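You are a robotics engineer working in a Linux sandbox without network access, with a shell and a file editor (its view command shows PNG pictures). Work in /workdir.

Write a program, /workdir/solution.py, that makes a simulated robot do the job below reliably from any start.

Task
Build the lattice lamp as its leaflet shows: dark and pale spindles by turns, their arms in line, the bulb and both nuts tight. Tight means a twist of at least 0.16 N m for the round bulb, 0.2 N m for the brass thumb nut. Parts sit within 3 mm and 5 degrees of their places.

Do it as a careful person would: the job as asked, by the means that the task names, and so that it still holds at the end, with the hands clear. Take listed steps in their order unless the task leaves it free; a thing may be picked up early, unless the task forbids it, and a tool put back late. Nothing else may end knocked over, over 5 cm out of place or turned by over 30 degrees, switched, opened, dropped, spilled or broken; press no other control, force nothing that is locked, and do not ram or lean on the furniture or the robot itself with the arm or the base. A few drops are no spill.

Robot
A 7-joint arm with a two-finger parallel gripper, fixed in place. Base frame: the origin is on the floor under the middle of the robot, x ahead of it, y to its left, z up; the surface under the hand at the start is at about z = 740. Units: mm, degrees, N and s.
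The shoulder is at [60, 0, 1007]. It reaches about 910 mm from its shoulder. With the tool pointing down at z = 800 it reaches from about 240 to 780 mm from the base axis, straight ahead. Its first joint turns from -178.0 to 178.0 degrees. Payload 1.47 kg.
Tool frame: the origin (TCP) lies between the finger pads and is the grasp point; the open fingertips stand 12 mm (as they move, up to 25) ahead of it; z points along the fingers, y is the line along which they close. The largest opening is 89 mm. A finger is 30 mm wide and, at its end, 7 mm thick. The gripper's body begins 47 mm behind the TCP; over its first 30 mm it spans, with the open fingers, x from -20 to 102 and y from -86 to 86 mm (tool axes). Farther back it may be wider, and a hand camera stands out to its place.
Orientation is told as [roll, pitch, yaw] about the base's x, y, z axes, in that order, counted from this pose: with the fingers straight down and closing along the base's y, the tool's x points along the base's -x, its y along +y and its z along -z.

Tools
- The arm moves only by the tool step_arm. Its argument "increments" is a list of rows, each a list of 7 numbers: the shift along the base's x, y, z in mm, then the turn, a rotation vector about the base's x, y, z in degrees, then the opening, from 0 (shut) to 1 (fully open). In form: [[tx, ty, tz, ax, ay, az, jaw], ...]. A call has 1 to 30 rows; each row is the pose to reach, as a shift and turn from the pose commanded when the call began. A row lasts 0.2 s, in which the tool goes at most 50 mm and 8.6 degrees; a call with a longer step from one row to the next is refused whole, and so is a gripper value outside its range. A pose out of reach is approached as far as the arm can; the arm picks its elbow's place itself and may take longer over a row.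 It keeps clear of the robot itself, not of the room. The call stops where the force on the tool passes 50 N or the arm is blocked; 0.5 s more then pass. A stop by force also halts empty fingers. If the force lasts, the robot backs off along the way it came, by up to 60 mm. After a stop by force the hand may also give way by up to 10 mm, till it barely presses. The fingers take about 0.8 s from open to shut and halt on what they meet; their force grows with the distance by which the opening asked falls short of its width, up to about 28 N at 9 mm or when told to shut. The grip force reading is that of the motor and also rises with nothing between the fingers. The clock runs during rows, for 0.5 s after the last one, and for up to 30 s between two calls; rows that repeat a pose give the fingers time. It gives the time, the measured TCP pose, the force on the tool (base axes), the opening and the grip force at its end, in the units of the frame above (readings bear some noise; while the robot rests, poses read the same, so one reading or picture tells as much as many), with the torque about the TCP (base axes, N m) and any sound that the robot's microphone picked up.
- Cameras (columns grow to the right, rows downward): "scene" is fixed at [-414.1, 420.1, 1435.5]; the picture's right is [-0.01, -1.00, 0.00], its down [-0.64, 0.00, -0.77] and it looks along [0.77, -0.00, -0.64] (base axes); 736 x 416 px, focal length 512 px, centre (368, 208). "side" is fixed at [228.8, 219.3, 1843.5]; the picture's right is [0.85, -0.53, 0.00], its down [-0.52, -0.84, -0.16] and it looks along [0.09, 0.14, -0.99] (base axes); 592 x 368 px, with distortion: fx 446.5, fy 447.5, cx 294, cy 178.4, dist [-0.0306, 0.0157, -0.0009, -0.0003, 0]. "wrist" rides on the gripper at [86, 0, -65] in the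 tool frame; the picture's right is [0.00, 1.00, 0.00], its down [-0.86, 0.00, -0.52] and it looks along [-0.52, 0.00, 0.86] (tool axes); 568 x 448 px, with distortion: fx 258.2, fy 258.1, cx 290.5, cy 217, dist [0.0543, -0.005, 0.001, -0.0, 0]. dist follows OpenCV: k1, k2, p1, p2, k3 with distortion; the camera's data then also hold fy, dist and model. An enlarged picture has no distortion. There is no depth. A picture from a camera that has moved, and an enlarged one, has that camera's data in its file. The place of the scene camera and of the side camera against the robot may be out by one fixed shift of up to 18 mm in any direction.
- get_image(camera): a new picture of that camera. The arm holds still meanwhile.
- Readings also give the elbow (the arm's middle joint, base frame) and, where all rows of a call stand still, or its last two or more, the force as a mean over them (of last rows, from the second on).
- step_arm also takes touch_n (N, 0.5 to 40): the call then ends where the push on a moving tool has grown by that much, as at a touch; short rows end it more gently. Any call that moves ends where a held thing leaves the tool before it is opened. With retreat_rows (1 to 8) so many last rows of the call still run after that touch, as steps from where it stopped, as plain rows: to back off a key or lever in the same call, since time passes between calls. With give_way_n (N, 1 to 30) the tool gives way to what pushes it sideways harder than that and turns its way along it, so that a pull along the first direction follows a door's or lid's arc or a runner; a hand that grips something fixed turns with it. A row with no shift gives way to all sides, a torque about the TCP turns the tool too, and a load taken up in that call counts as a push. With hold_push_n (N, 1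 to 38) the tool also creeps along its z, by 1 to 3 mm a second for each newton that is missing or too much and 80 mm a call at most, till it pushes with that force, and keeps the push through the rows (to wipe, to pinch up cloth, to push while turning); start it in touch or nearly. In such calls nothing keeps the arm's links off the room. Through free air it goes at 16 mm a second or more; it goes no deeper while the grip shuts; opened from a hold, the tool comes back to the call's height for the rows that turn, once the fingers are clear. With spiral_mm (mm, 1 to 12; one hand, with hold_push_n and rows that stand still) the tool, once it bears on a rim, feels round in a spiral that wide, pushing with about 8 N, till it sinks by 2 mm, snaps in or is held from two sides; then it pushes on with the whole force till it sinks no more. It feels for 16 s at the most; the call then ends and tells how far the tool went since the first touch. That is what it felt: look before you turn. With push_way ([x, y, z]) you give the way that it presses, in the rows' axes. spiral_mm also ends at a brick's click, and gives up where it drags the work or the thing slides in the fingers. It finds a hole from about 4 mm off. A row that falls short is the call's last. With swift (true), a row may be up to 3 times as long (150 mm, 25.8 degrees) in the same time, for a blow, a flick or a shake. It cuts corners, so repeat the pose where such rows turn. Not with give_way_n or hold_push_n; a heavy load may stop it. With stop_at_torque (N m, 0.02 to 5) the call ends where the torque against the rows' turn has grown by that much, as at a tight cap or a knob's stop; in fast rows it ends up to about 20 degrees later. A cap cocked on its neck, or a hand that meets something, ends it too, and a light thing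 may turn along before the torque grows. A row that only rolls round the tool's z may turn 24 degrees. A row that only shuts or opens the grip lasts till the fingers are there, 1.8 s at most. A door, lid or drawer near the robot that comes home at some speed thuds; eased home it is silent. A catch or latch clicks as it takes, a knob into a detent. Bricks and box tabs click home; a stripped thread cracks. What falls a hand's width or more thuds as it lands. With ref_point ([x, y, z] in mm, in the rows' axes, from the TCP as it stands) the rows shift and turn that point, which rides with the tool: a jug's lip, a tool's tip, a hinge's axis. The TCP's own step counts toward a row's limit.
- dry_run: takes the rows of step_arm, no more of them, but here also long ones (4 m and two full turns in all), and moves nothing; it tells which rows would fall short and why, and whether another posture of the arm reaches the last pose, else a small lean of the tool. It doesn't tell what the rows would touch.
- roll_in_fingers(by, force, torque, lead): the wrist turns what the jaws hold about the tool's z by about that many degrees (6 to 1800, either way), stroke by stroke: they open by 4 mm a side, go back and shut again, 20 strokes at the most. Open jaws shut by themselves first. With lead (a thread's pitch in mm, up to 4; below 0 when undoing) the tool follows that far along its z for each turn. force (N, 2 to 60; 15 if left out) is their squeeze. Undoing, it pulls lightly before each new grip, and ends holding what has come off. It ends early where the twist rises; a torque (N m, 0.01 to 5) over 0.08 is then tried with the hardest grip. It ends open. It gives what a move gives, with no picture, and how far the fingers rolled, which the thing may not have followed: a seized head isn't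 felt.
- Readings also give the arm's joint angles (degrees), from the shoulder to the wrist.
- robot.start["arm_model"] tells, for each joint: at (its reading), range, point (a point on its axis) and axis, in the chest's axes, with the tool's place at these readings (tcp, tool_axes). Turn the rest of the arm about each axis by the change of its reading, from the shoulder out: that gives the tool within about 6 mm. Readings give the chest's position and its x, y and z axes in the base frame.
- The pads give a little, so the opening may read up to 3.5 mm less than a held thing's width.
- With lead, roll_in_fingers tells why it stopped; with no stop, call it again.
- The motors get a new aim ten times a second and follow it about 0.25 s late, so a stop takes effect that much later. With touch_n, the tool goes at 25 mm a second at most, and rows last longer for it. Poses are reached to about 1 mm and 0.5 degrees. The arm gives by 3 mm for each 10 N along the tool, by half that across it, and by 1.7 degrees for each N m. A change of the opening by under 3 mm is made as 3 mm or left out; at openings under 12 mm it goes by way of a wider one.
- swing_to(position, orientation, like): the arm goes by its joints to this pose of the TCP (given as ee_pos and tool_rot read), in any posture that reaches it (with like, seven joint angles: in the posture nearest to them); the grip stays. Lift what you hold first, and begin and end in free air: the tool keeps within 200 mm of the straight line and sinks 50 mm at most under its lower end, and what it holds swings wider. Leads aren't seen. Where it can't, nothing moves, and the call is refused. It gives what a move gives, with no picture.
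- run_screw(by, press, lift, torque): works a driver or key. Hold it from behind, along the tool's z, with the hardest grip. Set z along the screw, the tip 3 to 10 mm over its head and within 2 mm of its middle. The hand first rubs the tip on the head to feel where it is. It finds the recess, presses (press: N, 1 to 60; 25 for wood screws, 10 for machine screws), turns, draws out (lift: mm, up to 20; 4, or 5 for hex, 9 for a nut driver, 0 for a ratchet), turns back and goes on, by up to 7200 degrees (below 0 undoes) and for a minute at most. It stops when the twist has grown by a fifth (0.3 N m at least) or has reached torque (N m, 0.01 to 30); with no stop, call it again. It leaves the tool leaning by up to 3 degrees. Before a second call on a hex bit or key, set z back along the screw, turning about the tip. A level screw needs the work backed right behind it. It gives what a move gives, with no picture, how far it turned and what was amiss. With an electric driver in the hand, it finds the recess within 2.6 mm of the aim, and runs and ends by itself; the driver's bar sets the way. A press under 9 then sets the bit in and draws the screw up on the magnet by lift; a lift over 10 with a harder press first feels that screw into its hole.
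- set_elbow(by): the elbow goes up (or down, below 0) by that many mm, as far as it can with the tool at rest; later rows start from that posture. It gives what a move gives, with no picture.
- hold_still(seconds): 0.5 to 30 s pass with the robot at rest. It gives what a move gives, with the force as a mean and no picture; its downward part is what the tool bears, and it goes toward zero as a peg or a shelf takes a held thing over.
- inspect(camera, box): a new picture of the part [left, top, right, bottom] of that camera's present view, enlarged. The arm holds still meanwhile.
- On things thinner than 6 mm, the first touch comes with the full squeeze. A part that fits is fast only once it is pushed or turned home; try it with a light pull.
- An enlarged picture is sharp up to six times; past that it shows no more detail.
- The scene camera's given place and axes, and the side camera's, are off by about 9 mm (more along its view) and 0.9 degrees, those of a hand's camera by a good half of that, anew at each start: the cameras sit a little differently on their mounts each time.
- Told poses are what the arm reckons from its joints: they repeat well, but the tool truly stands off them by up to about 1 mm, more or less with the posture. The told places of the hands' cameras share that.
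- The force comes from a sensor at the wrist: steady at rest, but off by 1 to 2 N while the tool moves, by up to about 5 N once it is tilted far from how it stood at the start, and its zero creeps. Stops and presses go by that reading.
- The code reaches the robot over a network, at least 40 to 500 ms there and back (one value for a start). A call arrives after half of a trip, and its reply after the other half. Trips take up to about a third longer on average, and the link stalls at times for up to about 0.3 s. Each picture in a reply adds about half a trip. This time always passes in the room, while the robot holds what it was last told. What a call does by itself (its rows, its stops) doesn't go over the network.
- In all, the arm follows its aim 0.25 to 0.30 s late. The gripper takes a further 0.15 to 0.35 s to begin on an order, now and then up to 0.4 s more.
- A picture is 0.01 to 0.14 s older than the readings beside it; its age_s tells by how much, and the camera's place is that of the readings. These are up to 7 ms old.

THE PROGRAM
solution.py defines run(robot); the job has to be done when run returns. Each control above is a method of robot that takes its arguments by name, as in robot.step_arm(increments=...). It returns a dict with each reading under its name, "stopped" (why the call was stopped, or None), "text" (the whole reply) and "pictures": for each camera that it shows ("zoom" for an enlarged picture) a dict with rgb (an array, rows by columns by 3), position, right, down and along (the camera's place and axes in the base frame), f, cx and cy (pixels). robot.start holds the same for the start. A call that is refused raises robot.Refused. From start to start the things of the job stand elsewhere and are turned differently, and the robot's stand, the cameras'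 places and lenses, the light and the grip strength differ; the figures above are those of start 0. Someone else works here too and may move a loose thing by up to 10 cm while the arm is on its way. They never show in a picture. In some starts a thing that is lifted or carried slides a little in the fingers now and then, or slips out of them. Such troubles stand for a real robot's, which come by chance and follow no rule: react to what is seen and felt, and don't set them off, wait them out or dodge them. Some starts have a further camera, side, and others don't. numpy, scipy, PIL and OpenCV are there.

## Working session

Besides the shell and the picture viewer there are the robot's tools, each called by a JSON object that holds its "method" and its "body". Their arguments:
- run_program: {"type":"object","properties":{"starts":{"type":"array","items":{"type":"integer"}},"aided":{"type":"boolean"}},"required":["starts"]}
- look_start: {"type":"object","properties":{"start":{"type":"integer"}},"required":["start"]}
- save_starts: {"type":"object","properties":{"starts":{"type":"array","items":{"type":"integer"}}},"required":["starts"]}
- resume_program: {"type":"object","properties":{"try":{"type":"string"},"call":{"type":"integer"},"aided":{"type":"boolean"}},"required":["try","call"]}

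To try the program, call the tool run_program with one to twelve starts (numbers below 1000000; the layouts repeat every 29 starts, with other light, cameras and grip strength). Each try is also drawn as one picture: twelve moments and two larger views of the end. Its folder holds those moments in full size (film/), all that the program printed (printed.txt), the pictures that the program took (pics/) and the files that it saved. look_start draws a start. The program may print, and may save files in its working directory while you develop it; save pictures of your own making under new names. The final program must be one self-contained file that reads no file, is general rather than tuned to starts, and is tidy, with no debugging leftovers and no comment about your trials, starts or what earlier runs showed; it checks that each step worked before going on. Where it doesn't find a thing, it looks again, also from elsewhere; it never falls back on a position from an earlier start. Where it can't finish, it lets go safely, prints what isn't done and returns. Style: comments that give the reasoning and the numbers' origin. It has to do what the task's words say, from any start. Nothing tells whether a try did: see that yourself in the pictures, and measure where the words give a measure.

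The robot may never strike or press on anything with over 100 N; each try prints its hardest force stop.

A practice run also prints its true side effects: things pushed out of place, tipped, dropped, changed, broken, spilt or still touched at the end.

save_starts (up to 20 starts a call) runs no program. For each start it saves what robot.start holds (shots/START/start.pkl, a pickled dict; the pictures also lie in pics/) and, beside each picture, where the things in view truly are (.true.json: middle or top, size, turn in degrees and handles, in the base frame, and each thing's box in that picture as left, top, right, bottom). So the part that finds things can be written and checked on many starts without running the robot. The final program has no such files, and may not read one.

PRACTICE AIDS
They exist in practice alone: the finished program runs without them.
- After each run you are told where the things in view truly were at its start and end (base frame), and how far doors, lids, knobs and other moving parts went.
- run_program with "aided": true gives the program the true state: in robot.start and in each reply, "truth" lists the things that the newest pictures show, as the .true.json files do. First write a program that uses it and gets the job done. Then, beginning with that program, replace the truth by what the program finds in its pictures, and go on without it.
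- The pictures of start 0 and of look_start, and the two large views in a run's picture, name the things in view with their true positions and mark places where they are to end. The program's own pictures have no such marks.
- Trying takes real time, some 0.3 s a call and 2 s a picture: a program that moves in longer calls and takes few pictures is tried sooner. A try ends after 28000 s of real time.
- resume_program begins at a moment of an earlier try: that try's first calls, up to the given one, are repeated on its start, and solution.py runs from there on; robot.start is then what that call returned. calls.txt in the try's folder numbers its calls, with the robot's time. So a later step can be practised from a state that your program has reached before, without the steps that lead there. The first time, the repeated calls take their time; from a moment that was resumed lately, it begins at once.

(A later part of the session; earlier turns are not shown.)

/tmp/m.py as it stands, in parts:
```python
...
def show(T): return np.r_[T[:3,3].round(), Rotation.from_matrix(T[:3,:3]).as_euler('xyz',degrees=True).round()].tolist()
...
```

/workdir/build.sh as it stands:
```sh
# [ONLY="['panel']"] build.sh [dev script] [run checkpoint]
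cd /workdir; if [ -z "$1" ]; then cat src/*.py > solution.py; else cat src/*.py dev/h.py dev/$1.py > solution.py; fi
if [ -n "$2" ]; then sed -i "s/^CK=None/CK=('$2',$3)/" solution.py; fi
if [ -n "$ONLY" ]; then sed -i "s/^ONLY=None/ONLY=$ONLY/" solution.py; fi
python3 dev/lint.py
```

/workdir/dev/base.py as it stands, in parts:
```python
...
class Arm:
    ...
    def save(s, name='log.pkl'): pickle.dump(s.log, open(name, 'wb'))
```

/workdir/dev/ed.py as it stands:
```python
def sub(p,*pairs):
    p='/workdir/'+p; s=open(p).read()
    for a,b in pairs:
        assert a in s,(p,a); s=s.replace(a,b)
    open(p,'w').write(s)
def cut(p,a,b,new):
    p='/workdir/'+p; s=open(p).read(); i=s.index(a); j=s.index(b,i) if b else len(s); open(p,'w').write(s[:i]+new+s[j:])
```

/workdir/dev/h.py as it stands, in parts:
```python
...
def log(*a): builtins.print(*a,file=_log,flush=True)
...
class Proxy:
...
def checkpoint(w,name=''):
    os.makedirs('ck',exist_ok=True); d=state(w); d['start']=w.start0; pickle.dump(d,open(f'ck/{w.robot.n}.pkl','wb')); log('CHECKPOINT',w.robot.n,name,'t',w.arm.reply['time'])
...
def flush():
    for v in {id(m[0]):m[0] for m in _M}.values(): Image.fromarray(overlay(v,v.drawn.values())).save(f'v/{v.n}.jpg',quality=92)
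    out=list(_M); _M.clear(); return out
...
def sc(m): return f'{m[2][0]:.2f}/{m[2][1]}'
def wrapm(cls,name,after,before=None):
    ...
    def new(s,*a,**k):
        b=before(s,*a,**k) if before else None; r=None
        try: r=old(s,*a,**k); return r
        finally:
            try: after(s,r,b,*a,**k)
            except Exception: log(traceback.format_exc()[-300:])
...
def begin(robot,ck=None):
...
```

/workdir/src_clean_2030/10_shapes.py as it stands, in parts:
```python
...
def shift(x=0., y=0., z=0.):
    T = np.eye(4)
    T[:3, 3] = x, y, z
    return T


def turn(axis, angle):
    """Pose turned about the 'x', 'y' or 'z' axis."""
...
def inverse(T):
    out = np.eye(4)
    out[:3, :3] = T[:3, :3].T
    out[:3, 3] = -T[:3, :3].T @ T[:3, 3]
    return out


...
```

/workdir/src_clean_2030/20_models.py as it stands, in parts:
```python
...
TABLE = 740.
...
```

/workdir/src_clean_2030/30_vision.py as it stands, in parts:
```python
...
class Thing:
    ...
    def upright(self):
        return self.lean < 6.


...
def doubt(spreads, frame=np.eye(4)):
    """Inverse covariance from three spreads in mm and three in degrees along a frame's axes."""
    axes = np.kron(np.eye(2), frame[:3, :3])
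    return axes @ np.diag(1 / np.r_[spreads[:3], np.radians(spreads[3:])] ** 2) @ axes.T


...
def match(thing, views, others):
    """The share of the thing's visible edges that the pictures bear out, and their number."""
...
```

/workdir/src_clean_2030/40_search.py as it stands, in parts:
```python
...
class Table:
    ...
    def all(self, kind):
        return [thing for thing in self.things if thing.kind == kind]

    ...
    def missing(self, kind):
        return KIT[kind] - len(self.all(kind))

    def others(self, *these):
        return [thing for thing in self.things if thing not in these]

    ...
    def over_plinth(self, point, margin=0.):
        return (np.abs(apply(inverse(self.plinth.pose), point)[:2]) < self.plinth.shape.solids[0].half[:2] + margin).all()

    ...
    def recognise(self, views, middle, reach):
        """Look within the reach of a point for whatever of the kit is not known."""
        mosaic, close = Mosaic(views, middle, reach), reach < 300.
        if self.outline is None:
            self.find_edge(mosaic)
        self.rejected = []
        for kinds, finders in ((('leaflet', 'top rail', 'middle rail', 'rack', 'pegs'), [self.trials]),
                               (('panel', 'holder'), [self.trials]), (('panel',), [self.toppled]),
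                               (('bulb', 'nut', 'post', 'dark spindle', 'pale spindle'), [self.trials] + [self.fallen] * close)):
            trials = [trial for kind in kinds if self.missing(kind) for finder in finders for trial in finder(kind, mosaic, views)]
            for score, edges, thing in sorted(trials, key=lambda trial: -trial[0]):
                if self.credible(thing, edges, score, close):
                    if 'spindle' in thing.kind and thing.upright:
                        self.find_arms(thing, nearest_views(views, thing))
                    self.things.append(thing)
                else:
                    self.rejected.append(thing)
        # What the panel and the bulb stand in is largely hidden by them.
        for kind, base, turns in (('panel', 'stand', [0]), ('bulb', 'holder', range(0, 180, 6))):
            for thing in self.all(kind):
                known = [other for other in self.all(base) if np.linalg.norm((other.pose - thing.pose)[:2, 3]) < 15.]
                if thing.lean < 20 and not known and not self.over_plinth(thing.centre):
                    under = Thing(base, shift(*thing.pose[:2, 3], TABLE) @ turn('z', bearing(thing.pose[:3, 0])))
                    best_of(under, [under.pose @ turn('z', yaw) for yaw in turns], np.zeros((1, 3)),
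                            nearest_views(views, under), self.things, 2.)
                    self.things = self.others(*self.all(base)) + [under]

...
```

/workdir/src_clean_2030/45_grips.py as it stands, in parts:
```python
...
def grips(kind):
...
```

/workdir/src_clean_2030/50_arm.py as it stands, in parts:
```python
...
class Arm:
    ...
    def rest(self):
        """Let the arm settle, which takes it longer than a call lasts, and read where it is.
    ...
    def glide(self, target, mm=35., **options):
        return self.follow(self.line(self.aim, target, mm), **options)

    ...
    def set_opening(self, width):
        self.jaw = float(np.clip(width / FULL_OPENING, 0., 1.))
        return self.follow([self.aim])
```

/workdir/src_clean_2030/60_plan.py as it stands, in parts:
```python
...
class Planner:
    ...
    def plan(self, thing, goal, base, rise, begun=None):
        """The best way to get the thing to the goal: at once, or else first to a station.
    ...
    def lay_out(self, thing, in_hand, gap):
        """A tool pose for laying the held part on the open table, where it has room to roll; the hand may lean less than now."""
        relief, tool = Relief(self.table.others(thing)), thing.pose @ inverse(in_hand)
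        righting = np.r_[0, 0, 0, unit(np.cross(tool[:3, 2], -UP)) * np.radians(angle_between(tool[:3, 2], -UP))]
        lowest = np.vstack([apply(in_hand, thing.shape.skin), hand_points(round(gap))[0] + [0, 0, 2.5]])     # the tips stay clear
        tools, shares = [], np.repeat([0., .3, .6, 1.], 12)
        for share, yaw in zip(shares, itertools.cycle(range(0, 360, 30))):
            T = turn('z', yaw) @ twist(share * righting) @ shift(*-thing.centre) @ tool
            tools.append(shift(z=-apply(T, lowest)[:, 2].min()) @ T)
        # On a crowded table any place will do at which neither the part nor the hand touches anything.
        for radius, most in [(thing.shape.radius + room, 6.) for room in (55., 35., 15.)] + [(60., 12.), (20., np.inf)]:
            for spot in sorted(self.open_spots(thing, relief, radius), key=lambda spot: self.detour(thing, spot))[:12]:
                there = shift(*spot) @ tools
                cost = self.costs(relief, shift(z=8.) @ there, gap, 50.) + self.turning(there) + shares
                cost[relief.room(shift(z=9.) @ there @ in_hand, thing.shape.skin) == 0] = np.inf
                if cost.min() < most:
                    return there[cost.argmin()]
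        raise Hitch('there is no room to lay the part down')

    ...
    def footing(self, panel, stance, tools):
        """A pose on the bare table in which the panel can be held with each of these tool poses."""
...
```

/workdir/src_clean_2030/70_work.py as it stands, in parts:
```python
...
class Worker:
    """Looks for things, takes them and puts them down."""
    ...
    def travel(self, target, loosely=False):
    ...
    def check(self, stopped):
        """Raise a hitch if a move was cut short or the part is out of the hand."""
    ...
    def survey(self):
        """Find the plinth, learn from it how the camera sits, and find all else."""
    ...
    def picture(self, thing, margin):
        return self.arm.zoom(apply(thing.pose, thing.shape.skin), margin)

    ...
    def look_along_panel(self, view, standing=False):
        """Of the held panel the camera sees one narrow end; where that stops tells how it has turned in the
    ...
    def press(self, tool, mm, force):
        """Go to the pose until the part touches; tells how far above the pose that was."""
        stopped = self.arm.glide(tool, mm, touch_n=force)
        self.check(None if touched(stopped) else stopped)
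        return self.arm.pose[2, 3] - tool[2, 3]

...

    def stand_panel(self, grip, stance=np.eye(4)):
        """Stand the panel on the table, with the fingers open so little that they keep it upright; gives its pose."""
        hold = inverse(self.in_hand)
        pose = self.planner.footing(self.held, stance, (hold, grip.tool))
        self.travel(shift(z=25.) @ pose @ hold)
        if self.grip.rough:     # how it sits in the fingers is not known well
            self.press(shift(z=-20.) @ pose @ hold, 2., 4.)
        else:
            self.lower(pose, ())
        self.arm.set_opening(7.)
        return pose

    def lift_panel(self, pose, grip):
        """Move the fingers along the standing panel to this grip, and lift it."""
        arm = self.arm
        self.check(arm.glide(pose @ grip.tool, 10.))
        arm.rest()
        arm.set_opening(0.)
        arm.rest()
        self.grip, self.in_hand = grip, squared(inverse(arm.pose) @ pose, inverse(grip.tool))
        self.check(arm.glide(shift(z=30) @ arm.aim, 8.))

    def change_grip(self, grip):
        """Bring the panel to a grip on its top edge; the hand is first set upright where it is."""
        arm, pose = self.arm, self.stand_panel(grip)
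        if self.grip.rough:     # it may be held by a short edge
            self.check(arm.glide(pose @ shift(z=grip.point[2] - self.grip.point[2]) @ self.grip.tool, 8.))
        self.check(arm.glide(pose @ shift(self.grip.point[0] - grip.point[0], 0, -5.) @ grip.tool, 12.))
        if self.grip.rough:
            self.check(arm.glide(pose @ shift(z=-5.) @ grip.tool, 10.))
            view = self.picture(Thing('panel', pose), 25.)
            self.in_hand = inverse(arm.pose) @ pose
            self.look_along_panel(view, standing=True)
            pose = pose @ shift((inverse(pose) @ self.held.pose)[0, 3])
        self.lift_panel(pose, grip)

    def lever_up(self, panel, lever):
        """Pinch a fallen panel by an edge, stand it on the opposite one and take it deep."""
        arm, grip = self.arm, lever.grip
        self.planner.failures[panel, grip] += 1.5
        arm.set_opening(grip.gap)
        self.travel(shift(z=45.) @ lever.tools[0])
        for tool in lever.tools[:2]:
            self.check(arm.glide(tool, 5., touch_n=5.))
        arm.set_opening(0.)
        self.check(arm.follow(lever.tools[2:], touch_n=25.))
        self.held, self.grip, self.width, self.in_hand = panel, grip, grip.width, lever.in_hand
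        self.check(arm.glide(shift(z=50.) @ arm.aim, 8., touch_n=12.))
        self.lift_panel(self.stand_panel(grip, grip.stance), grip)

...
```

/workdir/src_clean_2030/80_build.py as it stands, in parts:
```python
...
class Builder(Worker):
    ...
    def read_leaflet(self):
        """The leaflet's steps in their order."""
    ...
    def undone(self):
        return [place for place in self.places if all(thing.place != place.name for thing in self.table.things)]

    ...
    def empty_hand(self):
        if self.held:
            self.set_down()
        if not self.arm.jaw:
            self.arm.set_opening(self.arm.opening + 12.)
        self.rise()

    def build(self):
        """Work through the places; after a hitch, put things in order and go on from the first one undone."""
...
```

```bash
cd /workdir && cat > /tmp/e.py <<'EOF'
exec(open('dev/ed.py').read())
sub('src/40_search.py',
("""                if thing.lean < 20 and not known and not self.over_plinth(thing.centre):
""","""                bare = self.all(base) and thing.pose[2, 3] < TABLE + 5.     # it was stood on the table
                if thing.lean < 20 and not (known or bare or self.over_plinth(thing.centre)):
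"""))
sub('src/60_plan.py',
("""        for radius, most in [(thing.shape.radius + room, 6.) for room in (55., 35., 15.)] + [(60., 12.), (20., np.inf)]:
""","""        roomy = [(thing.shape.radius + room, 6.) for room in (55., 35., 15.)]
        for radius, most in roomy + [(share * thing.shape.radius, 12.) for share in (1., .8, .6)] + [(15., np.inf)]:
"""))
cut('src/70_work.py',"    def stand_panel(self","    def lift_panel(self",'''    def set_foot(self, pose):
        """Bring the held panel's foot flat onto the table at this pose; tells if it had shifted in the fingers.

        If it has turned there, one corner lands early, and friction keeps it from being pressed back.
        So the hand moves away from that corner as it presses, which rolls the panel onto its foot."""
        arm, tool, along = self.arm, pose @ inverse(self.in_hand), self.grip.point[0]
        for rolls in range(5):
            arm.rest()
            force, torque = arm.force, arm.torque
            early = self.press(shift(z=-20.) @ tool, 1.6, 4.) - 20.
            if abs(early) < 2.2 or rolls == 4:
                return rolls > 0
            lever = (arm.pose - pose)[:3, 3] / 1000.
            away = np.sign((arm.torque - torque + np.cross(lever, arm.force - force)) @ pose[:3, 1])
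            way = away * min(abs(early) * self.grip.point[2] / (90. + away * along), 25.) * pose[:3, 0]
            arm.glide(shift(*way) @ arm.aim, 1.5, hold_push_n=10., push_way=[0, 0, -1])
            self.check(arm.glide(shift(z=8.) @ arm.aim, 4.))
            self.check(arm.glide(shift(z=arm.aim[2, 3] - tool[2, 3]) @ tool, 10.))

    def stand_panel(self, grip, stance=np.eye(4)):
        """Stand the panel on the table, with the fingers open so little that they keep it upright.

        Gives its pose, and whether that is in doubt."""
        hold, unsure = inverse(self.in_hand), self.grip.rough
        pose = self.planner.footing(self.held, stance, (hold, grip.tool))
        self.travel(shift(z=25.) @ pose @ hold)
        if unsure:
            self.press(shift(z=-20.) @ pose @ hold, 2., 4.)
        else:
            unsure = self.set_foot(pose)
        self.arm.set_opening(7.)
        return pose, unsure

''')
sub('src/70_work.py',
("""        arm, pose = self.arm, self.stand_panel(grip)
""","""        arm, (pose, unsure) = self.arm, self.stand_panel(grip)
"""),
("""        if self.grip.rough:
            self.check(arm.glide(pose @ shift(z=-5.) @ grip.tool, 10.))""","""        if unsure:
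            self.check(arm.glide(pose @ shift(z=-5.) @ grip.tool, 10.))"""),
("""self.lift_panel(self.stand_panel(grip, grip.stance), grip)""","""self.lift_panel(self.stand_panel(grip, grip.stance)[0], grip)"""))
EOF
python3 /tmp/e.py && sed -n '/def set_foot/,/def lay_down/p' src/70_work.py; grep -h '^lowered' -B3 runs/03[1678]_*/log.txt runs/040_*/log.txt 2>/dev/null | head -0; for f in runs/03[1678]_*/log.txt runs/040_*/log.txt runs/049_*/log.txt; do awk '/^plan panel/{p=1;g=$0} p&&/^lowered/{split(g,a," "); print FILENAME, "tilt",a[6], $0}' $f; done | cut -c1-110
```

```text
    def set_foot(self, pose):
        """Bring the held panel's foot flat onto the table at this pose; tells if it had shifted in the fingers.

        If it has turned there, one corner lands early, and friction keeps it from being pressed back.
        So the hand moves away from that corner as it presses, which rolls the panel onto its foot."""
        arm, tool, along = self.arm, pose @ inverse(self.in_hand), self.grip.point[0]
        for rolls in range(5):
            arm.rest()
            force, torque = arm.force, arm.torque
            early = self.press(shift(z=-20.) @ tool, 1.6, 4.) - 20.
            if abs(early) < 2.2 or rolls == 4:
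                return rolls > 0
            lever = (arm.pose - pose)[:3, 3] / 1000.
            away = np.sign((arm.torque - torque + np.cross(lever, arm.force - force)) @ pose[:3, 1])
            way = away * min(abs(early) * self.grip.point[2] / (90. + away * along), 25.) * pose[:3, 0]
            arm.glide(shift(*way) @ arm.aim, 1.5, hold_push_n=10., push_way=[0, 0, -1])
            self.check(arm.glide(shift(z=8.) @ arm.aim, 4.))
            self.check(arm.glide(shift(z=arm.aim[2, 3] - tool[2, 3]) @ tool, 10.))

    def stand_panel(self, grip, stance=np.eye(4)):
        """Stand the panel on the table, with the fingers open so little that they keep it upright.

        Gives its pose, and whether that is in doubt."""
        hold, unsure = inverse(self.in_hand), self.grip.rough
        pose = self.planner.footing(self.held, stance, (hold, grip.tool))
        self.travel(shift(z=25.) @ pose @ hold)
        if unsure:
            self.press(shift(z=-20.) @ pose @ hold, 2., 4.)
        else:
            unsure = self.set_foot(pose)
        self.arm.set_opening(7.)
        return pose, unsure

    def lift_panel(self, pose, grip):
        """Move the fingers along the standing panel to this grip, and lift it."""
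        arm = self.arm
        self.check(arm.glide(pose @ grip.tool, 10.))
        arm.rest()
        arm.set_opening(0.)
        arm.rest()
        self.grip, self.in_hand = grip, squared(inverse(arm.pose) @ pose, inverse(grip.tool))
        self.check(arm.glide(shift(z=30) @ arm.aim, 8.))

    def change_grip(self, grip):
        """Bring the panel to a grip on its top edge; the hand is first set upright where it is."""
        arm, (pose, unsure) = self.arm, self.stand_panel(grip)
        if self.grip.rough:     # it may be held by a short edge
            self.check(arm.glide(pose @ shift(z=grip.point[2] - self.grip.point[2]) @ self.grip.tool, 8.))
        self.check(arm.glide(pose @ shift(self.grip.point[0] - grip.point[0], 0, -5.) @ grip.tool, 12.))
        if unsure:
            self.check(arm.glide(pose @ shift(z=-5.) @ grip.tool, 10.))
            view = self.picture(Thing('panel', pose), 25.)
            self.in_hand = inverse(arm.pose) @ pose
            self.look_along_panel(view, standing=True)
            pose = pose @ shift((inverse(pose) @ self.held.pose)[0, 3])
        self.lift_panel(pose, grip)

    def lever_up(self, panel, lever):
        """Pinch a fallen panel by an edge, stand it on the opposite one and take it deep."""
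        arm, grip = self.arm, lever.grip
        self.planner.failures[panel, grip] += 1.5
        arm.set_opening(grip.gap)
        self.travel(shift(z=45.) @ lever.tools[0])
        for tool in lever.tools[:2]:
            self.check(arm.glide(tool, 5., touch_n=5.))
        arm.set_opening(0.)
        self.check(arm.follow(lever.tools[2:], touch_n=25.))
        self.held, self.grip, self.width, self.in_hand = panel, grip, grip.width, lever.in_hand
        self.check(arm.glide(shift(z=50.) @ arm.aim, 8., touch_n=12.))
        self.lift_panel(self.stand_panel(grip, grip.stance)[0], grip)

    def lay_down(self):
runs/031_start5/log.txt tilt 30 lowered [0.1, 0.4, -0.0] calls 3
runs/031_start9/log.txt tilt 30 lowered [0.8, -0.3, -0.6] calls 3
runs/031_start9/log.txt tilt 30 lowered [0.7, 2.1, -6.5] calls 5
runs/031_start9/log.txt tilt 30 lowered [-0.0, 1.8, -0.8] calls 3
runs/036_start38/log.txt tilt 30 lowered [0.8, -0.4, 0.8] calls 3
runs/036_start45/log.txt tilt 0 lowered [-0.1, 0.2, -0.1] calls 3
runs/037_start34/log.txt tilt 30 lowered [-0.0, 0.6, 1.8] calls 3
runs/037_start37/log.txt tilt 30 lowered [0.2, 1.2, 0.8] calls 3
runs/038_start20/log.txt tilt 0 lowered [0.5, -0.5, 0.5] calls 3
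runs/038_start22/log.txt tilt 60 lowered [-0.2, 0.7, 0.4] calls 3
runs/040_start28/log.txt tilt 30 lowered [0.9, 0.2, 0.8] calls 3
runs/049_start10/log.txt tilt 60 lowered [1.9, 0.6, 2.7] calls 3
```

```bash
cd /workdir && grep -h 'TOUCH' runs/049_*/log.txt | cut -c1-200 | head -14; sed -n '120,160p' dev/h.py
```

```text
  #104 12x[0,0,-23,0,0,0,0]{'touch_n': 3.0} -> [159,523.2,873.2] F[-0.7,0.3,-0.2] T[-0.05,-0.08,0.05] w2.9 j[82,48,-14,64,21,103,106] stopped in row 12: TOUCH; the commanded pose now lies on the row's
  #205 23x[0,0,-45,0,0,0,0]{'touch_n': 4.0} -> [717.5,-42.6,900.7] F[-0.2,-0.1,0.6] T[0.05,-0.07,0.01] w2.9 j[-14,43,16,68,-12,71,-43] stopped in row 16: TOUCH; the commanded pose now lies on the row'
  #214 23x[0,0,-45,0,-0,-0,0]{'touch_n': 4.0} -> [707.4,-30,874] F[0.2,0.1,1] T[0,0.02,0.02] w2.9 j[-12,41,14,75,-10,65,-27] stopped in row 16: TOUCH; the commanded pose now lies on the row's line,as 
  #118 12x[0,0,-23,0,0,0,0]{'touch_n': 3.0} -> [605.9,169.6,872.4] F[0.7,0.2,1.2] T[0.01,0.04,0] w2.8 j[-1,23,31,112,-61,52,-159] stopped in row 12: TOUCH; the commanded pose now lies on the row's lin
  #103 12x[0,0,-23,0,0,0,0]{'touch_n': 3.0} -> [270.4,307.8,874.8] F[-0.6,-0.8,0.2] T[-0.04,-0.03,-0.04] w3.0 j[20,18,32,114,2,84,-69] stopped in row 12: TOUCH; the commanded pose now lies on the row'
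  #155 23x[0,0,-45,0,0,0,0]{'touch_n': 4.0} -> [367.5,622.1,895.9] F[0,0.1,0.5] T[-0.03,0.03,0.01] w2.7 j[48,58,37,49,-31,81,-150] stopped in row 16: TOUCH; the commanded pose now lies on the row's li
  #164 23x[0,0,-45,-0,0,0,0]{'touch_n': 4.0} -> [367.4,622.7,873.8] F[0,0.3,0.2] T[0.01,-0.02,0.02] w2.7 j[48,59,37,50,-32,79,-150] stopped in row 16: TOUCH; the commanded pose now lies on the row's l
  #180 12x[0.2,-0.6,-23.1,-0.1,0.2,-0.2,0]{'touch_n': 3.0} -> [17.1,461.1,877.2] F[0,0.5,1] T[0.07,-0.03,-0.02] w3.0 j[76,15,37,120,-46,68,-137] stopped in row 12: TOUCH; the commanded pose now lies o
  #225 16x[0,0,-31,0,0,0,0.5]{'touch_n': 3.0} -> [49.1,530.1,766.1] F[-0.1,0.2,1] T[-0.06,0.01,0.02] w46.0 j[86,29,6,114,-5,37,0] stopped in row 15: TOUCH; the commanded pose now lies on the row's lin
  #103 12x[-0.1,0.6,-23.5,0.1,-0,0,0]{'touch_n': 3.0} -> [376,391.2,872.1] F[0,-0.6,-0.1] T[0.06,-0.03,0.04] w2.8 j[-45,-27,103,135,-13,23,167] stopped in row 12: TOUCH; the commanded pose now lies on
  #148 16x[0,0,-31,0,0,0,0.5]{'touch_n': 3.0} -> [425.1,469.8,770.1] F[0,-0.6,0.9] T[0.06,0.03,-0.01] w45.5 j[59,38,-8,97,8,45,87] stopped in row 15: TOUCH; the commanded pose now lies on the row's li
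  #203 23x[0,0,-45,0,0,0,0]{'touch_n': 4.0} -> [410.5,420.7,898.5] F[0.2,-1,0.4] T[0.13,0.05,-0.01] w2.8 j[55,18,-5,105,2,56,139] stopped in row 15: TOUCH; the commanded pose now lies on the row's lin
  #212 23x[0,0,-45,0,-0,-0,0]{'touch_n': 4.0} -> [410.6,420.5,873.5] F[0.3,-0.9,0] T[0.12,0.05,-0.01] w2.8 j[54,20,-5,106,2,53,138] stopped in row 16: TOUCH; the commanded pose now lies on the row's l
  #229 12x[0,0,-23,0,0,0,0]{'touch_n': 3.0} -> [417.7,99.8,872.6] F[-2.5,-1.1,1.4] T[0.06,-0.01,-0.43] w3.2 j[20,16,-11,113,10,86,-81] stopped in row 12: TOUCH; the commanded pose now lies on the row'
    log('  rejected',[(t.kind,round(float(t.sc),2),t.centre.round().tolist()) for t in sorted((t for t in tb.rejected if not any(overlap(t,o) for o in tb.things)),key=lambda t:-t.sc)[:3]])
wrapm(Table,'recognise',_rec,_quiet)
def _trials(s,*a,_old=Table.trials):
    for q,e,t in _old(s,*a): t.sc=q; t.ed=e; yield q,e,t
Table.trials=_trials
def _fallen(s,*a,_old=Table.fallen):
    for q,e,t in _old(s,*a): t.sc=q; t.ed=-e; yield q,e,t
Table.fallen=_fallen
wrapm(Worker,'rake',lambda w,r,b,p:log('PRINT RAKED',p.thing.kind,p.thing.centre.round().tolist(),'lean',round(p.thing.lean),'by',(p.goal-p.source)[:3,3].round().tolist()))
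wrapm(Worker,'lay_down',lambda w,r,b:log('PRINT LAID DOWN',show(w.arm.pose)))
wrapm(Builder,'install',lambda w,r,b,p:None,lambda w,p:checkpoint(w,'BUILD '+p.name))
wrapm(Builder,'recover',lambda w,r,b,*a:None,lambda w,p,*a:(checkpoint(w,'RECOVER '+p.name),side(w,w.arm.pose[:3,3]-[0,0,40],110),log('TRUTH',[(q['name'][-7:],q['centre'],q['tilt']) for q in w.robot.truth or [] if np.linalg.norm(np.array(q['centre'])-w.arm.pose[:3,3])<250])))
def begin(robot,ck=None):
    if ck is None:
        w=Builder(Proxy(robot)); w.start0={k:v for k,v in robot.start.items()}
    else:
        d=pickle.load(open(f'/workdir/runs/{ck[0]}/ck/{ck[1]}.pkl','rb')); p=Proxy(robot,d['n']); p.start=d['start']; w=Builder(p); w.start0=d['start']
        vars(w).update(d['extra']); w.arm.note(robot.start); w.arm.jaw=d['jaw']; w.arm.aim=d.get('aim',w.arm.pose); w.arm.camera.error=d['error']; w.arm.camera.table_tone=d['tone']; w.table.outline=d['outline']
        for k,T,b in d['things']: t=Thing(k,T); t.place=b; w.table.things.append(t)
        w.table.plinth=w.table.things[0]; w.held=None if d['held'] is None else w.table.things[d['held']]; w.in_hand=d['in_hand']
        if w.held: w.grip=grips(w.held.kind)[d['grip']]
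    _W.append(w); return w
def side(w,p,h=70,cam='scene',name=None):
    sc=w.start0['pictures'][cam]; c=np.array(p)-sc['position']; d=c@sc['along']; u=sc['cx']+sc['f']*(c@sc['right'])/d; v=sc['cy']+sc['f']*(c@sc['down'])/d; r=sc['f']*h/d; H,W=sc['rgb'].shape[:2]
    u,v=np.clip(u,20,W-20),np.clip(v,20,H-20)
    pic=w.robot.inspect(camera=cam,box=[max(0,u-r*1.3),max(0,v-r),min(W,u+r*1.3),min(H,v+r)])['pictures']['zoom']
    os.makedirs('v',exist_ok=True); Image.fromarray((255*(pic['rgb'][...,:3]/255.)**.7).astype('uint8')).save(f'v/{w.robot.n}s.jpg',quality=92)
```

```bash
cd /workdir && cat > /tmp/e.py <<'EOF'
exec(open('dev/ed.py').read())
sub('src/70_work.py',
("""            arm.rest()
            force, torque = arm.force, arm.torque
            early = self.press(shift(z=-20.) @ tool, 1.6, 4.) - 20.
            if abs(early) < 2.2 or rolls == 4:
                return rolls > 0
            lever = (arm.pose - pose)[:3, 3] / 1000.
            away = np.sign((arm.torque - torque + np.cross(lever, arm.force - force)) @ pose[:3, 1])
""","""            early = self.press(shift(z=-20.) @ tool, 1.6, 4.) - 20.
            if abs(early) < 2.2 or rolls == 4:
                return rolls > 0
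            # The moment of a push about the foot's middle tells which corner bears.
            force, torque, lever = arm.force, arm.torque, (arm.pose - pose)[:3, 3] / 1000.
            self.check(arm.glide(shift(z=-3.) @ arm.aim, 1.5))
            away = np.sign((arm.torque - torque + np.cross(lever, arm.force - force)) @ pose[:3, 1])
"""))
EOF
python3 /tmp/e.py; cat > dev/x20.py <<'EOF'
# panel only, with injected turns and slides of the panel in the fingers
CK=None
CASES=[(40,30,7,0),(40,30,22,0),(40,0,-10,0),(0,30,12,0),(76,30,15,0),(-40,0,-12,0),(40,30,0,5),(76,0,-6,0),(0,0,-15,2),(40,60,12,0)]
def _lap2(w,r,b,v,**k):
    t=w.held; match(t,[v],w.table.others(t)); m=flush(); log('along panel',v.n,k,sc(m[-1]),'change in panel axes',show(inverse(b)@w.in_hand))
Worker.look_along_panel=Worker.look_along_panel.__closure__[[c.cell_contents.__name__ if callable(c.cell_contents) else '' for c in Worker.look_along_panel.__closure__].index('look_along_panel')].cell_contents
wrapm(Worker,'look_along_panel',_lap2,lambda w,*a,**k:w.in_hand.copy())
wrapm(Worker,'set_foot',lambda w,r,b,pose:log('SET FOOT',r,'calls',w.robot.n-b,'z',round((w.arm.pose@w.in_hand)[2,3]-740,1)),lambda w,p:w.robot.n)
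def run(robot):
    global PATIENCE
    PATIENCE=4
    w=begin(robot,CK); w.search=lambda kinds,_o=w.search: _o(kinds) if w.sweeps<2 and not w.places or w.table.missing('panel') else None
    rng=np.random.default_rng(int(abs(w.start0['ee_pos'][0])*10)); todo=[CASES[k] for k in rng.permutation(len(CASES))[:3]]; todo=[CASES[int(rng.integers(2))]]+todo
    try:
        w.survey(); w.read_leaflet(); w.places=[p for p in w.places if 'panel' in p.name]
        old=w.put_panel; final=grips('panel')[0]
        def put_panel(place,plan):
            if not plan.final: w.change_grip(final)
            while todo:
                x,tilt,th,dz=todo.pop(0); g=[g for g in grips('panel')[1:] if g.point[0]==x and g.tilt==tilt][0]; log('CASE',x,tilt,th,dz)
                pose,_=w.stand_panel(g); piv=shift(*g.point)
                w.check(w.arm.glide(pose@shift(x-70,0,-5)@final.tool,12.))
                w.check(w.arm.glide(pose@shift(z=dz)@piv@turn('y',-th)@inverse(piv)@g.tool,10.)); w.arm.rest(); w.arm.set_opening(0.); w.arm.rest()
                w.grip,w.in_hand=g,inverse(g.tool); w.check(w.arm.glide(shift(z=40)@w.arm.aim,8.))
                w.change_grip(final); v=w.picture(w.held,14.); w.look_along_panel(v)
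            return old(place,plan._replace(final=True))
        w.put_panel,w.line_up_arms,w.right_panel=put_panel,lambda:None,lambda p:None
        w.build(); checkpoint(w,'end'); w.empty_hand()
    except Exception as e:
        log('FAIL',repr(e),[f'{f.name}:{f.lineno}' for f in traceback.extract_tb(e.__traceback__) if f.name!='new']); checkpoint(w,'fail')
    builtins.print('undone',[p.name for p in w.undone()],todo)
def print(*a): log('PRINT',*a)
EOF
bash build.sh x20
```

```text
(no output)
```

{"method": "run_program", "body": {"starts": [26,2,9,22], "aided": true}}

```text
start 26: the program ran to its end; ended at 445 s after 267 calls; force stops 0; side effects: none; picture: runs/051_start26/film.png
truly, at the start (base frame, mm): weighted lamp plinth middle [512.0, -83.0, 845.0], turned -173.0 degrees; dark spindle middle [596.0, 323.0, 780.0], turned 26.0 degrees; dark spindle middle [659.0, 192.0, 780.0], turned 126.0 degrees; dark spindle middle [565.0, 150.0, 791.0], turned -90.0 degrees; dark spindle middle [654.0, 135.0, 780.0], turned 168.0 degrees; dark spindle middle [565.0, 54.0, 791.0], turned -90.0 degrees; pale spindle middle [460.0, -366.0, 791.0], turned -86.0 degrees; pale spindle middle [385.0, -372.0, 780.0], turned -20.0 degrees; pale spindle middle [467.0, -462.0, 791.0], turned -86.0 degrees; pale spindle middle [470.0, -510.0, 791.0], turned -86.0 degrees; pale spindle middle [436.0, -625.0, 780.0], turned -11.0 degrees; bored post middle [473.0, 298.0, 751.0], turned -79.0 degrees; bored post middle [666.0, 242.0, 771.0], turned 146.0 degrees; bored post middle [490.0, 155.0, 751.0], turned -83.0 degrees; bored post middle [523.0, 312.0, 771.0], turned 169.0 degrees; middle rail middle [275.0, 147.0, 750.0], turned 85.0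 degrees
truly, at the end (base frame, mm): weighted lamp plinth middle [512.0, -83.0, 845.0], turned -173.0 degrees; dark spindle middle [596.0, 323.0, 780.0], turned 26.0 degrees; dark spindle middle [659.0, 192.0, 780.0], turned 126.0 degrees; dark spindle middle [565.0, 150.0, 791.0], turned -90.0 degrees; dark spindle middle [654.0, 135.0, 780.0], turned 168.0 degrees; dark spindle middle [565.0, 54.0, 791.0], turned -90.0 degrees; pale spindle middle [460.0, -366.0, 791.0], turned -86.0 degrees; pale spindle middle [385.0, -372.0, 780.0], turned -20.0 degrees; pale spindle middle [467.0, -462.0, 791.0], turned -86.0 degrees; pale spindle middle [470.0, -510.0, 791.0], turned -86.0 degrees; pale spindle middle [436.0, -625.0, 780.0], turned -11.0 degrees; bored post middle [473.0, 298.0, 751.0], turned -79.0 degrees; bored post middle [666.0, 242.0, 771.0], turned 146.0 degrees; bored post middle [490.0, 155.0, 751.0], turned -83.0 degrees; bored post middle [524.0, 312.0, 771.0], turned 168.0 degrees; middle rail middle [275.0, 147.0, 750.0], turned 85.0 degrees
undone [] []

start 2: the program ran to its end; ended at 472 s after 290 calls; force stops 0; side effects: none; picture: runs/051_start2/film.png
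truly, at the start (base frame, mm): weighted lamp plinth middle [496.0, -54.0, 845.0], turned 0.0 degrees; dark spindle middle [438.0, 397.0, 780.0], turned -164.0 degrees; dark spindle middle [549.0, 336.0, 791.0], turned -79.0 degrees; dark spindle middle [558.0, 289.0, 791.0], turned -79.0 degrees; dark spindle middle [567.0, 242.0, 791.0], turned -79.0 degrees; dark spindle middle [576.0, 195.0, 791.0], turned -79.0 degrees; pale spindle middle [415.0, -189.0, 780.0], turned -147.0 degrees; pale spindle middle [477.0, -301.0, 791.0], turned -98.0 degrees; pale spindle middle [471.0, -349.0, 791.0], turned -98.0 degrees; pale spindle middle [464.0, -396.0, 791.0], turned -98.0 degrees; pale spindle middle [370.0, -495.0, 780.0], turned 82.0 degrees; bored post middle [275.0, 147.0, 771.0], turned -111.0 degrees; bored post middle [643.0, 97.0, 771.0], turned 136.0 degrees; bored post middle [406.0, 269.0, 771.0], turned 18.0 degrees; bored post middle [670.0, 332.0, 771.0], turned 90.0 degrees; middle rail middle [321.0, 244.0, 750.0], turned -90.0 degrees
truly, at the end (base frame, mm): weighted lamp plinth middle [496.0, -54.0, 845.0], turned 0.0 degrees; dark spindle middle [438.0, 397.0, 780.0], turned -164.0 degrees; dark spindle middle [549.0, 336.0, 791.0], turned -79.0 degrees; dark spindle middle [558.0, 289.0, 791.0], turned -79.0 degrees; dark spindle middle [567.0, 242.0, 791.0], turned -79.0 degrees; dark spindle middle [576.0, 195.0, 791.0], turned -79.0 degrees; pale spindle middle [415.0, -189.0, 780.0], turned -147.0 degrees; pale spindle middle [477.0, -301.0, 791.0], turned -98.0 degrees; pale spindle middle [471.0, -349.0, 791.0], turned -98.0 degrees; pale spindle middle [464.0, -396.0, 791.0], turned -98.0 degrees; pale spindle middle [370.0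, -495.0, 780.0], turned 82.0 degrees; bored post middle [275.0, 147.0, 771.0], turned -111.0 degrees; bored post middle [643.0, 97.0, 771.0], turned 136.0 degrees; bored post middle [406.0, 269.0, 771.0], turned 18.0 degrees; bored post middle [670.0, 332.0, 771.0], turned 90.0 degrees; middle rail middle [321.0, 244.0, 750.0], turned -90.0 degrees
undone [] []

start 9: the program ran to its end; ended at 694 s after 404 calls; force stops 0; side effects: none; picture: runs/051_start9/film.png
truly, at the start (base frame, mm): weighted lamp plinth middle [534.0, 410.0, 845.0], turned -40.0 degrees; dark spindle middle [267.0, 764.0, 780.0], turned 30.0 degrees; dark spindle middle [358.0, 682.0, 780.0], turned -175.0 degrees; dark spindle middle [409.0, 659.0, 780.0], turned -174.0 degrees; dark spindle middle [347.0, 575.0, 791.0], turned -42.0 degrees; dark spindle middle [383.0, 543.0, 791.0], turned -42.0 degrees; pale spindle middle [535.0, 186.0, 780.0], turned 61.0 degrees; pale spindle middle [661.0, 120.0, 791.0], turned -46.0 degrees; pale spindle middle [694.0, 86.0, 791.0], turned -46.0 degrees; pale spindle middle [728.0, 51.0, 791.0], turned -46.0 degrees; pale spindle middle [762.0, 17.0, 791.0], turned -46.0 degrees; bored post middle [295.0, 507.0, 783.0], turned 116.0 degrees; bored post middle [229.0, 445.0, 771.0], turned 61.0 degrees; bored post middle [214.0, 337.0, 771.0], turned 0.0 degrees; bored post middle [153.0, 370.0, 771.0], turned -120.0 degrees; middle rail middle [106.0, 511.0, 750.0], turned -80.0 degrees
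truly, at the end (base frame, mm): weighted lamp plinth middle [534.0, 410.0, 845.0], turned -40.0 degrees; dark spindle middle [267.0, 764.0, 780.0], turned 30.0 degrees; dark spindle middle [358.0, 682.0, 780.0], turned -175.0 degrees; dark spindle middle [409.0, 659.0, 780.0], turned -174.0 degrees; dark spindle middle [347.0, 575.0, 791.0], turned -42.0 degrees; dark spindle middle [383.0, 543.0, 791.0], turned -42.0 degrees; pale spindle middle [535.0, 186.0, 780.0], turned 61.0 degrees; pale spindle middle [661.0, 120.0, 791.0], turned -46.0 degrees; pale spindle middle [694.0, 86.0, 791.0], turned -46.0 degrees; pale spindle middle [728.0, 51.0, 791.0], turned -46.0 degrees; pale spindle middle [762.0, 17.0, 791.0], turned -46.0 degrees; bored post middle [295.0, 507.0, 783.0], turned 116.0 degrees; bored post middle [229.0, 445.0, 771.0], turned 61.0 degrees; bored post middle [212.0, 337.0, 771.0], turned -4.0 degrees; bored post middle [153.0, 370.0, 771.0], turned -120.0 degrees; middle rail middle [106.0, 511.0, 750.0], turned -80.0 degrees
undone [] []

start 22: the program ran to its end; ended at 479 s after 300 calls; force stops 0; side effects: none; picture: runs/051_start22/film.png
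truly, at the start (base frame, mm): weighted lamp plinth middle [569.0, 217.0, 845.0], turned 124.0 degrees; dark spindle middle [350.0, 610.0, 780.0], turned -128.0 degrees; dark spindle middle [356.0, 488.0, 791.0], turned -39.0 degrees; dark spindle middle [393.0, 458.0, 791.0], turned -39.0 degrees; dark spindle middle [465.0, 513.0, 780.0], turned 144.0 degrees; dark spindle middle [468.0, 398.0, 791.0], turned -39.0 degrees; pale spindle middle [723.0, 18.0, 791.0], turned -45.0 degrees; pale spindle middle [757.0, -16.0, 791.0], turned -45.0 degrees; pale spindle middle [699.0, -81.0, 780.0], turned -43.0 degrees; pale spindle middle [825.0, -84.0, 791.0], turned -45.0 degrees; pale spindle middle [771.0, -216.0, 780.0], turned -20.0 degrees; bored post middle [202.0, 419.0, 771.0], turned -138.0 degrees; bored post middle [233.0, 340.0, 771.0], turned 136.0 degrees; bored post middle [388.0, 66.0, 771.0], turned 37.0 degrees; bored post middle [177.0, 353.0, 771.0], turned 176.0 degrees; middle rail middle [248.0, 205.0, 750.0], turned -55.0 degrees
truly, at the end (base frame, mm): weighted lamp plinth middle [569.0, 217.0, 845.0], turned 124.0 degrees; dark spindle middle [350.0, 610.0, 780.0], turned -128.0 degrees; dark spindle middle [356.0, 488.0, 791.0], turned -39.0 degrees; dark spindle middle [393.0, 458.0, 791.0], turned -39.0 degrees; dark spindle middle [465.0, 513.0, 780.0], turned 144.0 degrees; dark spindle middle [468.0, 398.0, 791.0], turned -39.0 degrees; pale spindle middle [723.0, 18.0, 791.0], turned -45.0 degrees; pale spindle middle [757.0, -16.0, 791.0], turned -45.0 degrees; pale spindle middle [699.0, -81.0, 780.0], turned -43.0 degrees; pale spindle middle [825.0, -84.0, 791.0], turned -45.0 degrees; pale spindle middle [771.0, -216.0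, 780.0], turned -20.0 degrees; bored post middle [202.0, 419.0, 771.0], turned -138.0 degrees; bored post middle [233.0, 340.0, 771.0], turned 136.0 degrees; bored post middle [388.0, 66.0, 771.0], turned 37.0 degrees; bored post middle [177.0, 353.0, 771.0], turned 176.0 degrees; middle rail middle [248.0, 205.0, 750.0], turned -55.0 degrees
undone [] []
```

```bash
cd /workdir; for s in 26 2 9 22; do echo == $s; grep -v '^  ' runs/051_start$s/log.txt | grep -v '^recog\|^CHECK\|^TRUTH\|^refit\|^look' | cut -c1-150; done
```

```text
== 26
confirm panel 0.74/929 [621.3, -394.9, 753.4, 2.6, -0.3, 112.5]
plan panel cost 0.4 tilt 0 final True take [601.6, -328.4, 915.6, -177.4, -0.3, 112.5] put [580.5, -66.4, 931.7, -177.0, -0.0, 6.9] 0.1s
plan panel cost -2.3 tilt 0 final True take [600.8, -328.7, 915.7, -177.1, -0.4, 113.0] put [580.5, -66.4, 931.7, -177.0, -0.0, 6.9] 0.1s
take 94 0.86/514 [0.0, 0.0, -0.0, -0.0, 0.0, 0.0]  w 2.8
CASE 40 30 7 0
SET FOOT False calls 1 z 1.6
SET FOOT True calls 6 z -0.5
along panel 121 {'standing': True} 0.44/224 change in panel axes [-5.7, -0.2, 0.0, -0.2, -0.0, -0.0]
along panel 128 {} 0.71/211 change in panel axes [14.6, -0.3, -6.2, -0.1, -5.7, -0.0]
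CASE 0 30 12 0
SET FOOT False calls 1 z 1.5
SET FOOT True calls 6 z 1.4
along panel 151 {'standing': True} 0.88/220 change in panel axes [-11.3, -1.2, 0.0, -0.6, 0.0, -0.0]
along panel 158 {} 0.70/211 change in panel axes [14.9, -0.3, -6.3, -0.2, -5.8, -0.0]
CASE 40 60 12 0
SET FOOT False calls 1 z 1.5
SET FOOT True calls 11 z 1.1
along panel 189 {'standing': True} 0.88/216 change in panel axes [-12.8, -0.8, 0.0, 0.2, -0.0, 0.0]
along panel 196 {} 0.65/212 change in panel axes [14.6, -0.3, -6.2, -0.2, -5.7, -0.0]
CASE 0 0 -15 2
SET FOOT False calls 1 z 1.3
SET FOOT True calls 11 z 0.1
along panel 223 {'standing': True} 0.86/224 change in panel axes [-2.0, -0.8, 0.0, 0.3, 0.0, -0.0]
along panel 230 {} 0.67/212 change in panel axes [14.3, -0.4, -6.1, -0.2, -5.6, -0.0]
along panel 235 {} 0.79/190 change in panel axes [-13.4, 0.1, 7.4, 0.1, 5.5, 0.0]
sight panel [-0.7, -0.3, 1.0, -3.5, 0.1, -0.1]
judge 266 panel True 0.75/828 [1.1, -4.2, 0.9, 3.5, 0.3, -0.1] 
== 2
confirm panel 0.79/884 [572.5, -270.4, 752.5, 3.1, -0.1, 94.0]
plan panel cost 0.2 tilt 0 final True take [586.1, -340.0, 914.1, 176.9, 0.1, -86.0] put [566.0, -59.7, 932.0, 177.0, 0.0, 0.4] 0.1s
plan panel cost -2.4 tilt 0 final True take [586.4, -339.9, 914.1, 176.7, 0.1, -85.9] put [566.0, -59.7, 932.0, 177.0, 0.0, 0.4] 0.1s
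take 94 0.79/530 [-0.0, -0.0, 0.0, 0.0, 0.0, 0.0]  w 2.9
CASE 40 30 22 0
SET FOOT False calls 1 z 0.4
SET FOOT True calls 16 z 1.1
along panel 133 {'standing': True} 0.94/234 change in panel axes [-8.8, -0.8, -0.0, -0.0, 0.0, -0.0]
along panel 140 {} 0.76/207 change in panel axes [14.3, -0.4, -6.1, -0.1, -5.6, 0.0]
CASE 40 60 12 0
SET FOOT False calls 1 z 1.4
SET FOOT True calls 11 z 1.4
along panel 167 {'standing': True} 0.90/327 change in panel axes [-17.8, -1.6, 0.0, -0.0, 0.0, 0.0]
along panel 174 {} 0.74/211 change in panel axes [14.6, -0.5, -6.2, -0.2, -5.7, 0.0]
CASE -40 0 -12 0
SET FOOT False calls 1 z 0.8
SET FOOT True calls 6 z 2.4
along panel 196 {'standing': True} 0.85/238 change in panel axes [-1.0, -1.2, 0.0, -0.1, 0.0, -0.0]
along panel 203 {} 0.72/210 change in panel axes [14.3, -0.0, -6.1, -0.0, -5.6, -0.0]
CASE 40 30 22 0
SET FOOT False calls 1 z 1.7
SET FOOT True calls 21 z 2.7
along panel 241 {'standing': True} 0.63/220 change in panel axes [-24.0, -0.6, 0.0, -0.2, -0.0, 0.0]
along panel 248 {} 0.71/210 change in panel axes [14.3, -0.7, -6.1, -0.3, -5.6, 0.0]
along panel 254 {} 0.81/189 change in panel axes [-14.6, -0.1, 8.1, -0.1, 6.0, 0.0]
sight panel [-0.1, -0.2, 0.2, -3.5, -0.1, 0.0]
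judge 289 panel True 0.83/952 [-0.3, 4.4, 0.1, -3.5, -0.2, 0.0] 
== 9
confirm panel 0.72/886 [760.7, 255.2, 751.6, 3.2, 0.3, 129.8]
plan panel cost 8.9 tilt 60 final False take [733.3, 300.5, 895.9, -173.6, 60.1, 135.3] put [411.6, 313.4, 884.7, 180.0, 60.0, -45.0] 0.1s
plan panel cost 6.1 tilt 60 final False take [733.4, 300.6, 895.9, -173.5, 60.1, 135.6] put [338.6, 386.4, 884.7, 180.0, 60.0, 135.0] 0.1s
take 92 0.85/410 [0.1, 0.1, -0.0, 0.0, -0.0, 0.0]  w 2.9
SET FOOT False calls 1 z -0.6
CASE 40 30 7 0
SET FOOT False calls 1 z -0.1
SET FOOT True calls 6 z 2.2
along panel 128 {'standing': True} 0.59/235 change in panel axes [-6.5, 0.7, 0.0, 0.1, -0.0, -0.0]
along panel 135 {} 0.48/204 change in panel axes [15.4, 0.1, -6.5, 0.1, -6.0, -0.0]
CASE -40 0 -12 0
SET FOOT False calls 1 z 1.1
SET FOOT True calls 6 z 2.1
along panel 156 {'standing': True} 0.33/318 change in panel axes [-3.0, 0.7, 0.0, 0.6, 0.0, -0.0]
along panel 163 {} 0.55/210 change in panel axes [14.3, 0.0, -6.1, 0.1, -5.6, -0.0]
CASE 40 30 22 0
SET FOOT False calls 1 z 1.3
SET FOOT True calls 21 z 2.5
along panel 202 {'standing': True} 0.22/250 change in panel axes [-16.0, -0.5, 0.0, -0.3, 0.0, -0.0]
PRINT panel: the part slipped out
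+ panel 0.00/0.00 [334.0, 299.0, 770.0] lean 76 
confirm panel 0.83/1038 [380.1, 355.1, 751.9, 76.2, -7.0, -38.1]
along panel 270 {'standing': True} 0.44/237 change in panel axes [-25.0, 1.0, 0.0, 0.5, -0.0, 0.0]
CASE 76 30 15 0
SET FOOT False calls 1 z 0.3
SET FOOT False calls 1 z -2.1
PRINT panel: the part slipped out
+ panel 0.00/0.00 [306.0, 306.0, 766.0] lean 90 
confirm panel 0.72/933 [280.9, 235.8, 765.4, 90.1, 15.6, 159.8]
along panel 362 {'standing': True} 0.47/231 change in panel axes [-4.0, -0.8, 0.0, -0.6, 0.0, 0.0]
along panel 372 {} 0.64/216 change in panel axes [-1.7, -0.1, 0.9, 0.3, 0.7, -0.0]
sight panel [0.2, -0.4, 0.5, -3.7, -0.1, -0.0]
judge 403 panel True 0.77/1010 [2.9, 3.3, 0.3, -2.8, 2.3, -0.0] 
== 22
confirm panel 0.79/841 [859.5, 88.2, 752.8, 3.0, -0.0, 129.3]
plan panel cost 8.9 tilt 60 final False take [832.7, 132.9, 897.4, -174.0, 59.8, 134.5] put [214.9, 503.5, 884.7, 180.0, 60.0, 15.0] 0.1s
plan panel cost 6.2 tilt 60 final False take [833.2, 133.3, 897.4, -173.9, 59.8, 134.7] put [214.9, 503.5, 884.7, 180.0, 60.0, 15.0] 0.1s
take 93 0.87/477 [-0.1, -0.1, -0.0, -0.0, 0.0, 0.1]  w 2.7
SET FOOT False calls 1 z 0.6
CASE 40 30 7 0
SET FOOT False calls 1 z 0.1
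SET FOOT True calls 11 z 2.4
along panel 134 {'standing': True} 0.85/279 change in panel axes [-8.8, -0.9, 0.0, -0.1, -0.0, -0.0]
along panel 141 {} 0.57/226 change in panel axes [14.3, -0.4, -6.1, -0.2, -5.6, -0.0]
CASE 40 30 0 5
SET FOOT False calls 1 z 1.0
SET FOOT True calls 21 z 4.4
along panel 177 {'standing': True} 0.51/254 change in panel axes [-11.2, -1.2, 0.0, -0.2, -0.0, 0.0]
along panel 184 {} 0.79/259 change in panel axes [5.8, -0.2, -2.7, -0.2, -2.3, 0.0]
CASE 40 0 -10 0
SET FOOT False calls 1 z 0.8
SET FOOT True calls 11 z -0.5
along panel 211 {'standing': True} 0.73/274 change in panel axes [3.7, 0.2, 0.0, -0.4, 0.0, -0.0]
along panel 218 {} 0.50/232 change in panel axes [14.3, 0.1, -6.1, 0.0, -5.6, -0.0]
CASE 40 60 12 0
SET FOOT False calls 1 z 1.4
SET FOOT True calls 16 z 2.3
along panel 249 {'standing': True} 0.81/272 change in panel axes [-15.8, -0.6, 0.0, -0.2, 0.0, -0.0]
along panel 256 {} 0.86/249 change in panel axes [0.3, -0.2, -0.1, -0.1, -0.1, -0.0]
along panel 261 {} 0.80/252 change in panel axes [1.3, -0.0, -0.6, -0.1, -0.5, -0.0]
sight panel [-0.3, -0.6, 0.6, -3.7, -0.1, 0.1]
judge 299 panel True 0.86/938 [-3.3, -2.7, 0.5, 2.1, -3.0, 0.1] 
```

```bash
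cd /workdir && python3 - <<'EOF'
from PIL import Image,ImageDraw
L=[(26,121),(26,128),(26,151),(26,189),(2,133),(2,167),(2,241),(2,248),(9,128),(9,156),(9,202),(9,270),(22,134),(22,177),(22,211),(22,249)]
W=Image.new('RGB',(1600,896))
for k,(s,n) in enumerate(L):
    im=Image.open(f'runs/051_start{s}/v/{n}.jpg').crop((184,0,384,448)); ImageDraw.Draw(im).text((3,3),f'{s}:{n}',fill=(255,0,0)); W.paste(im,(200*(k%8),448*(k//8)))
W.save('v/m.png')
EOF
```

```text
(no output)
```

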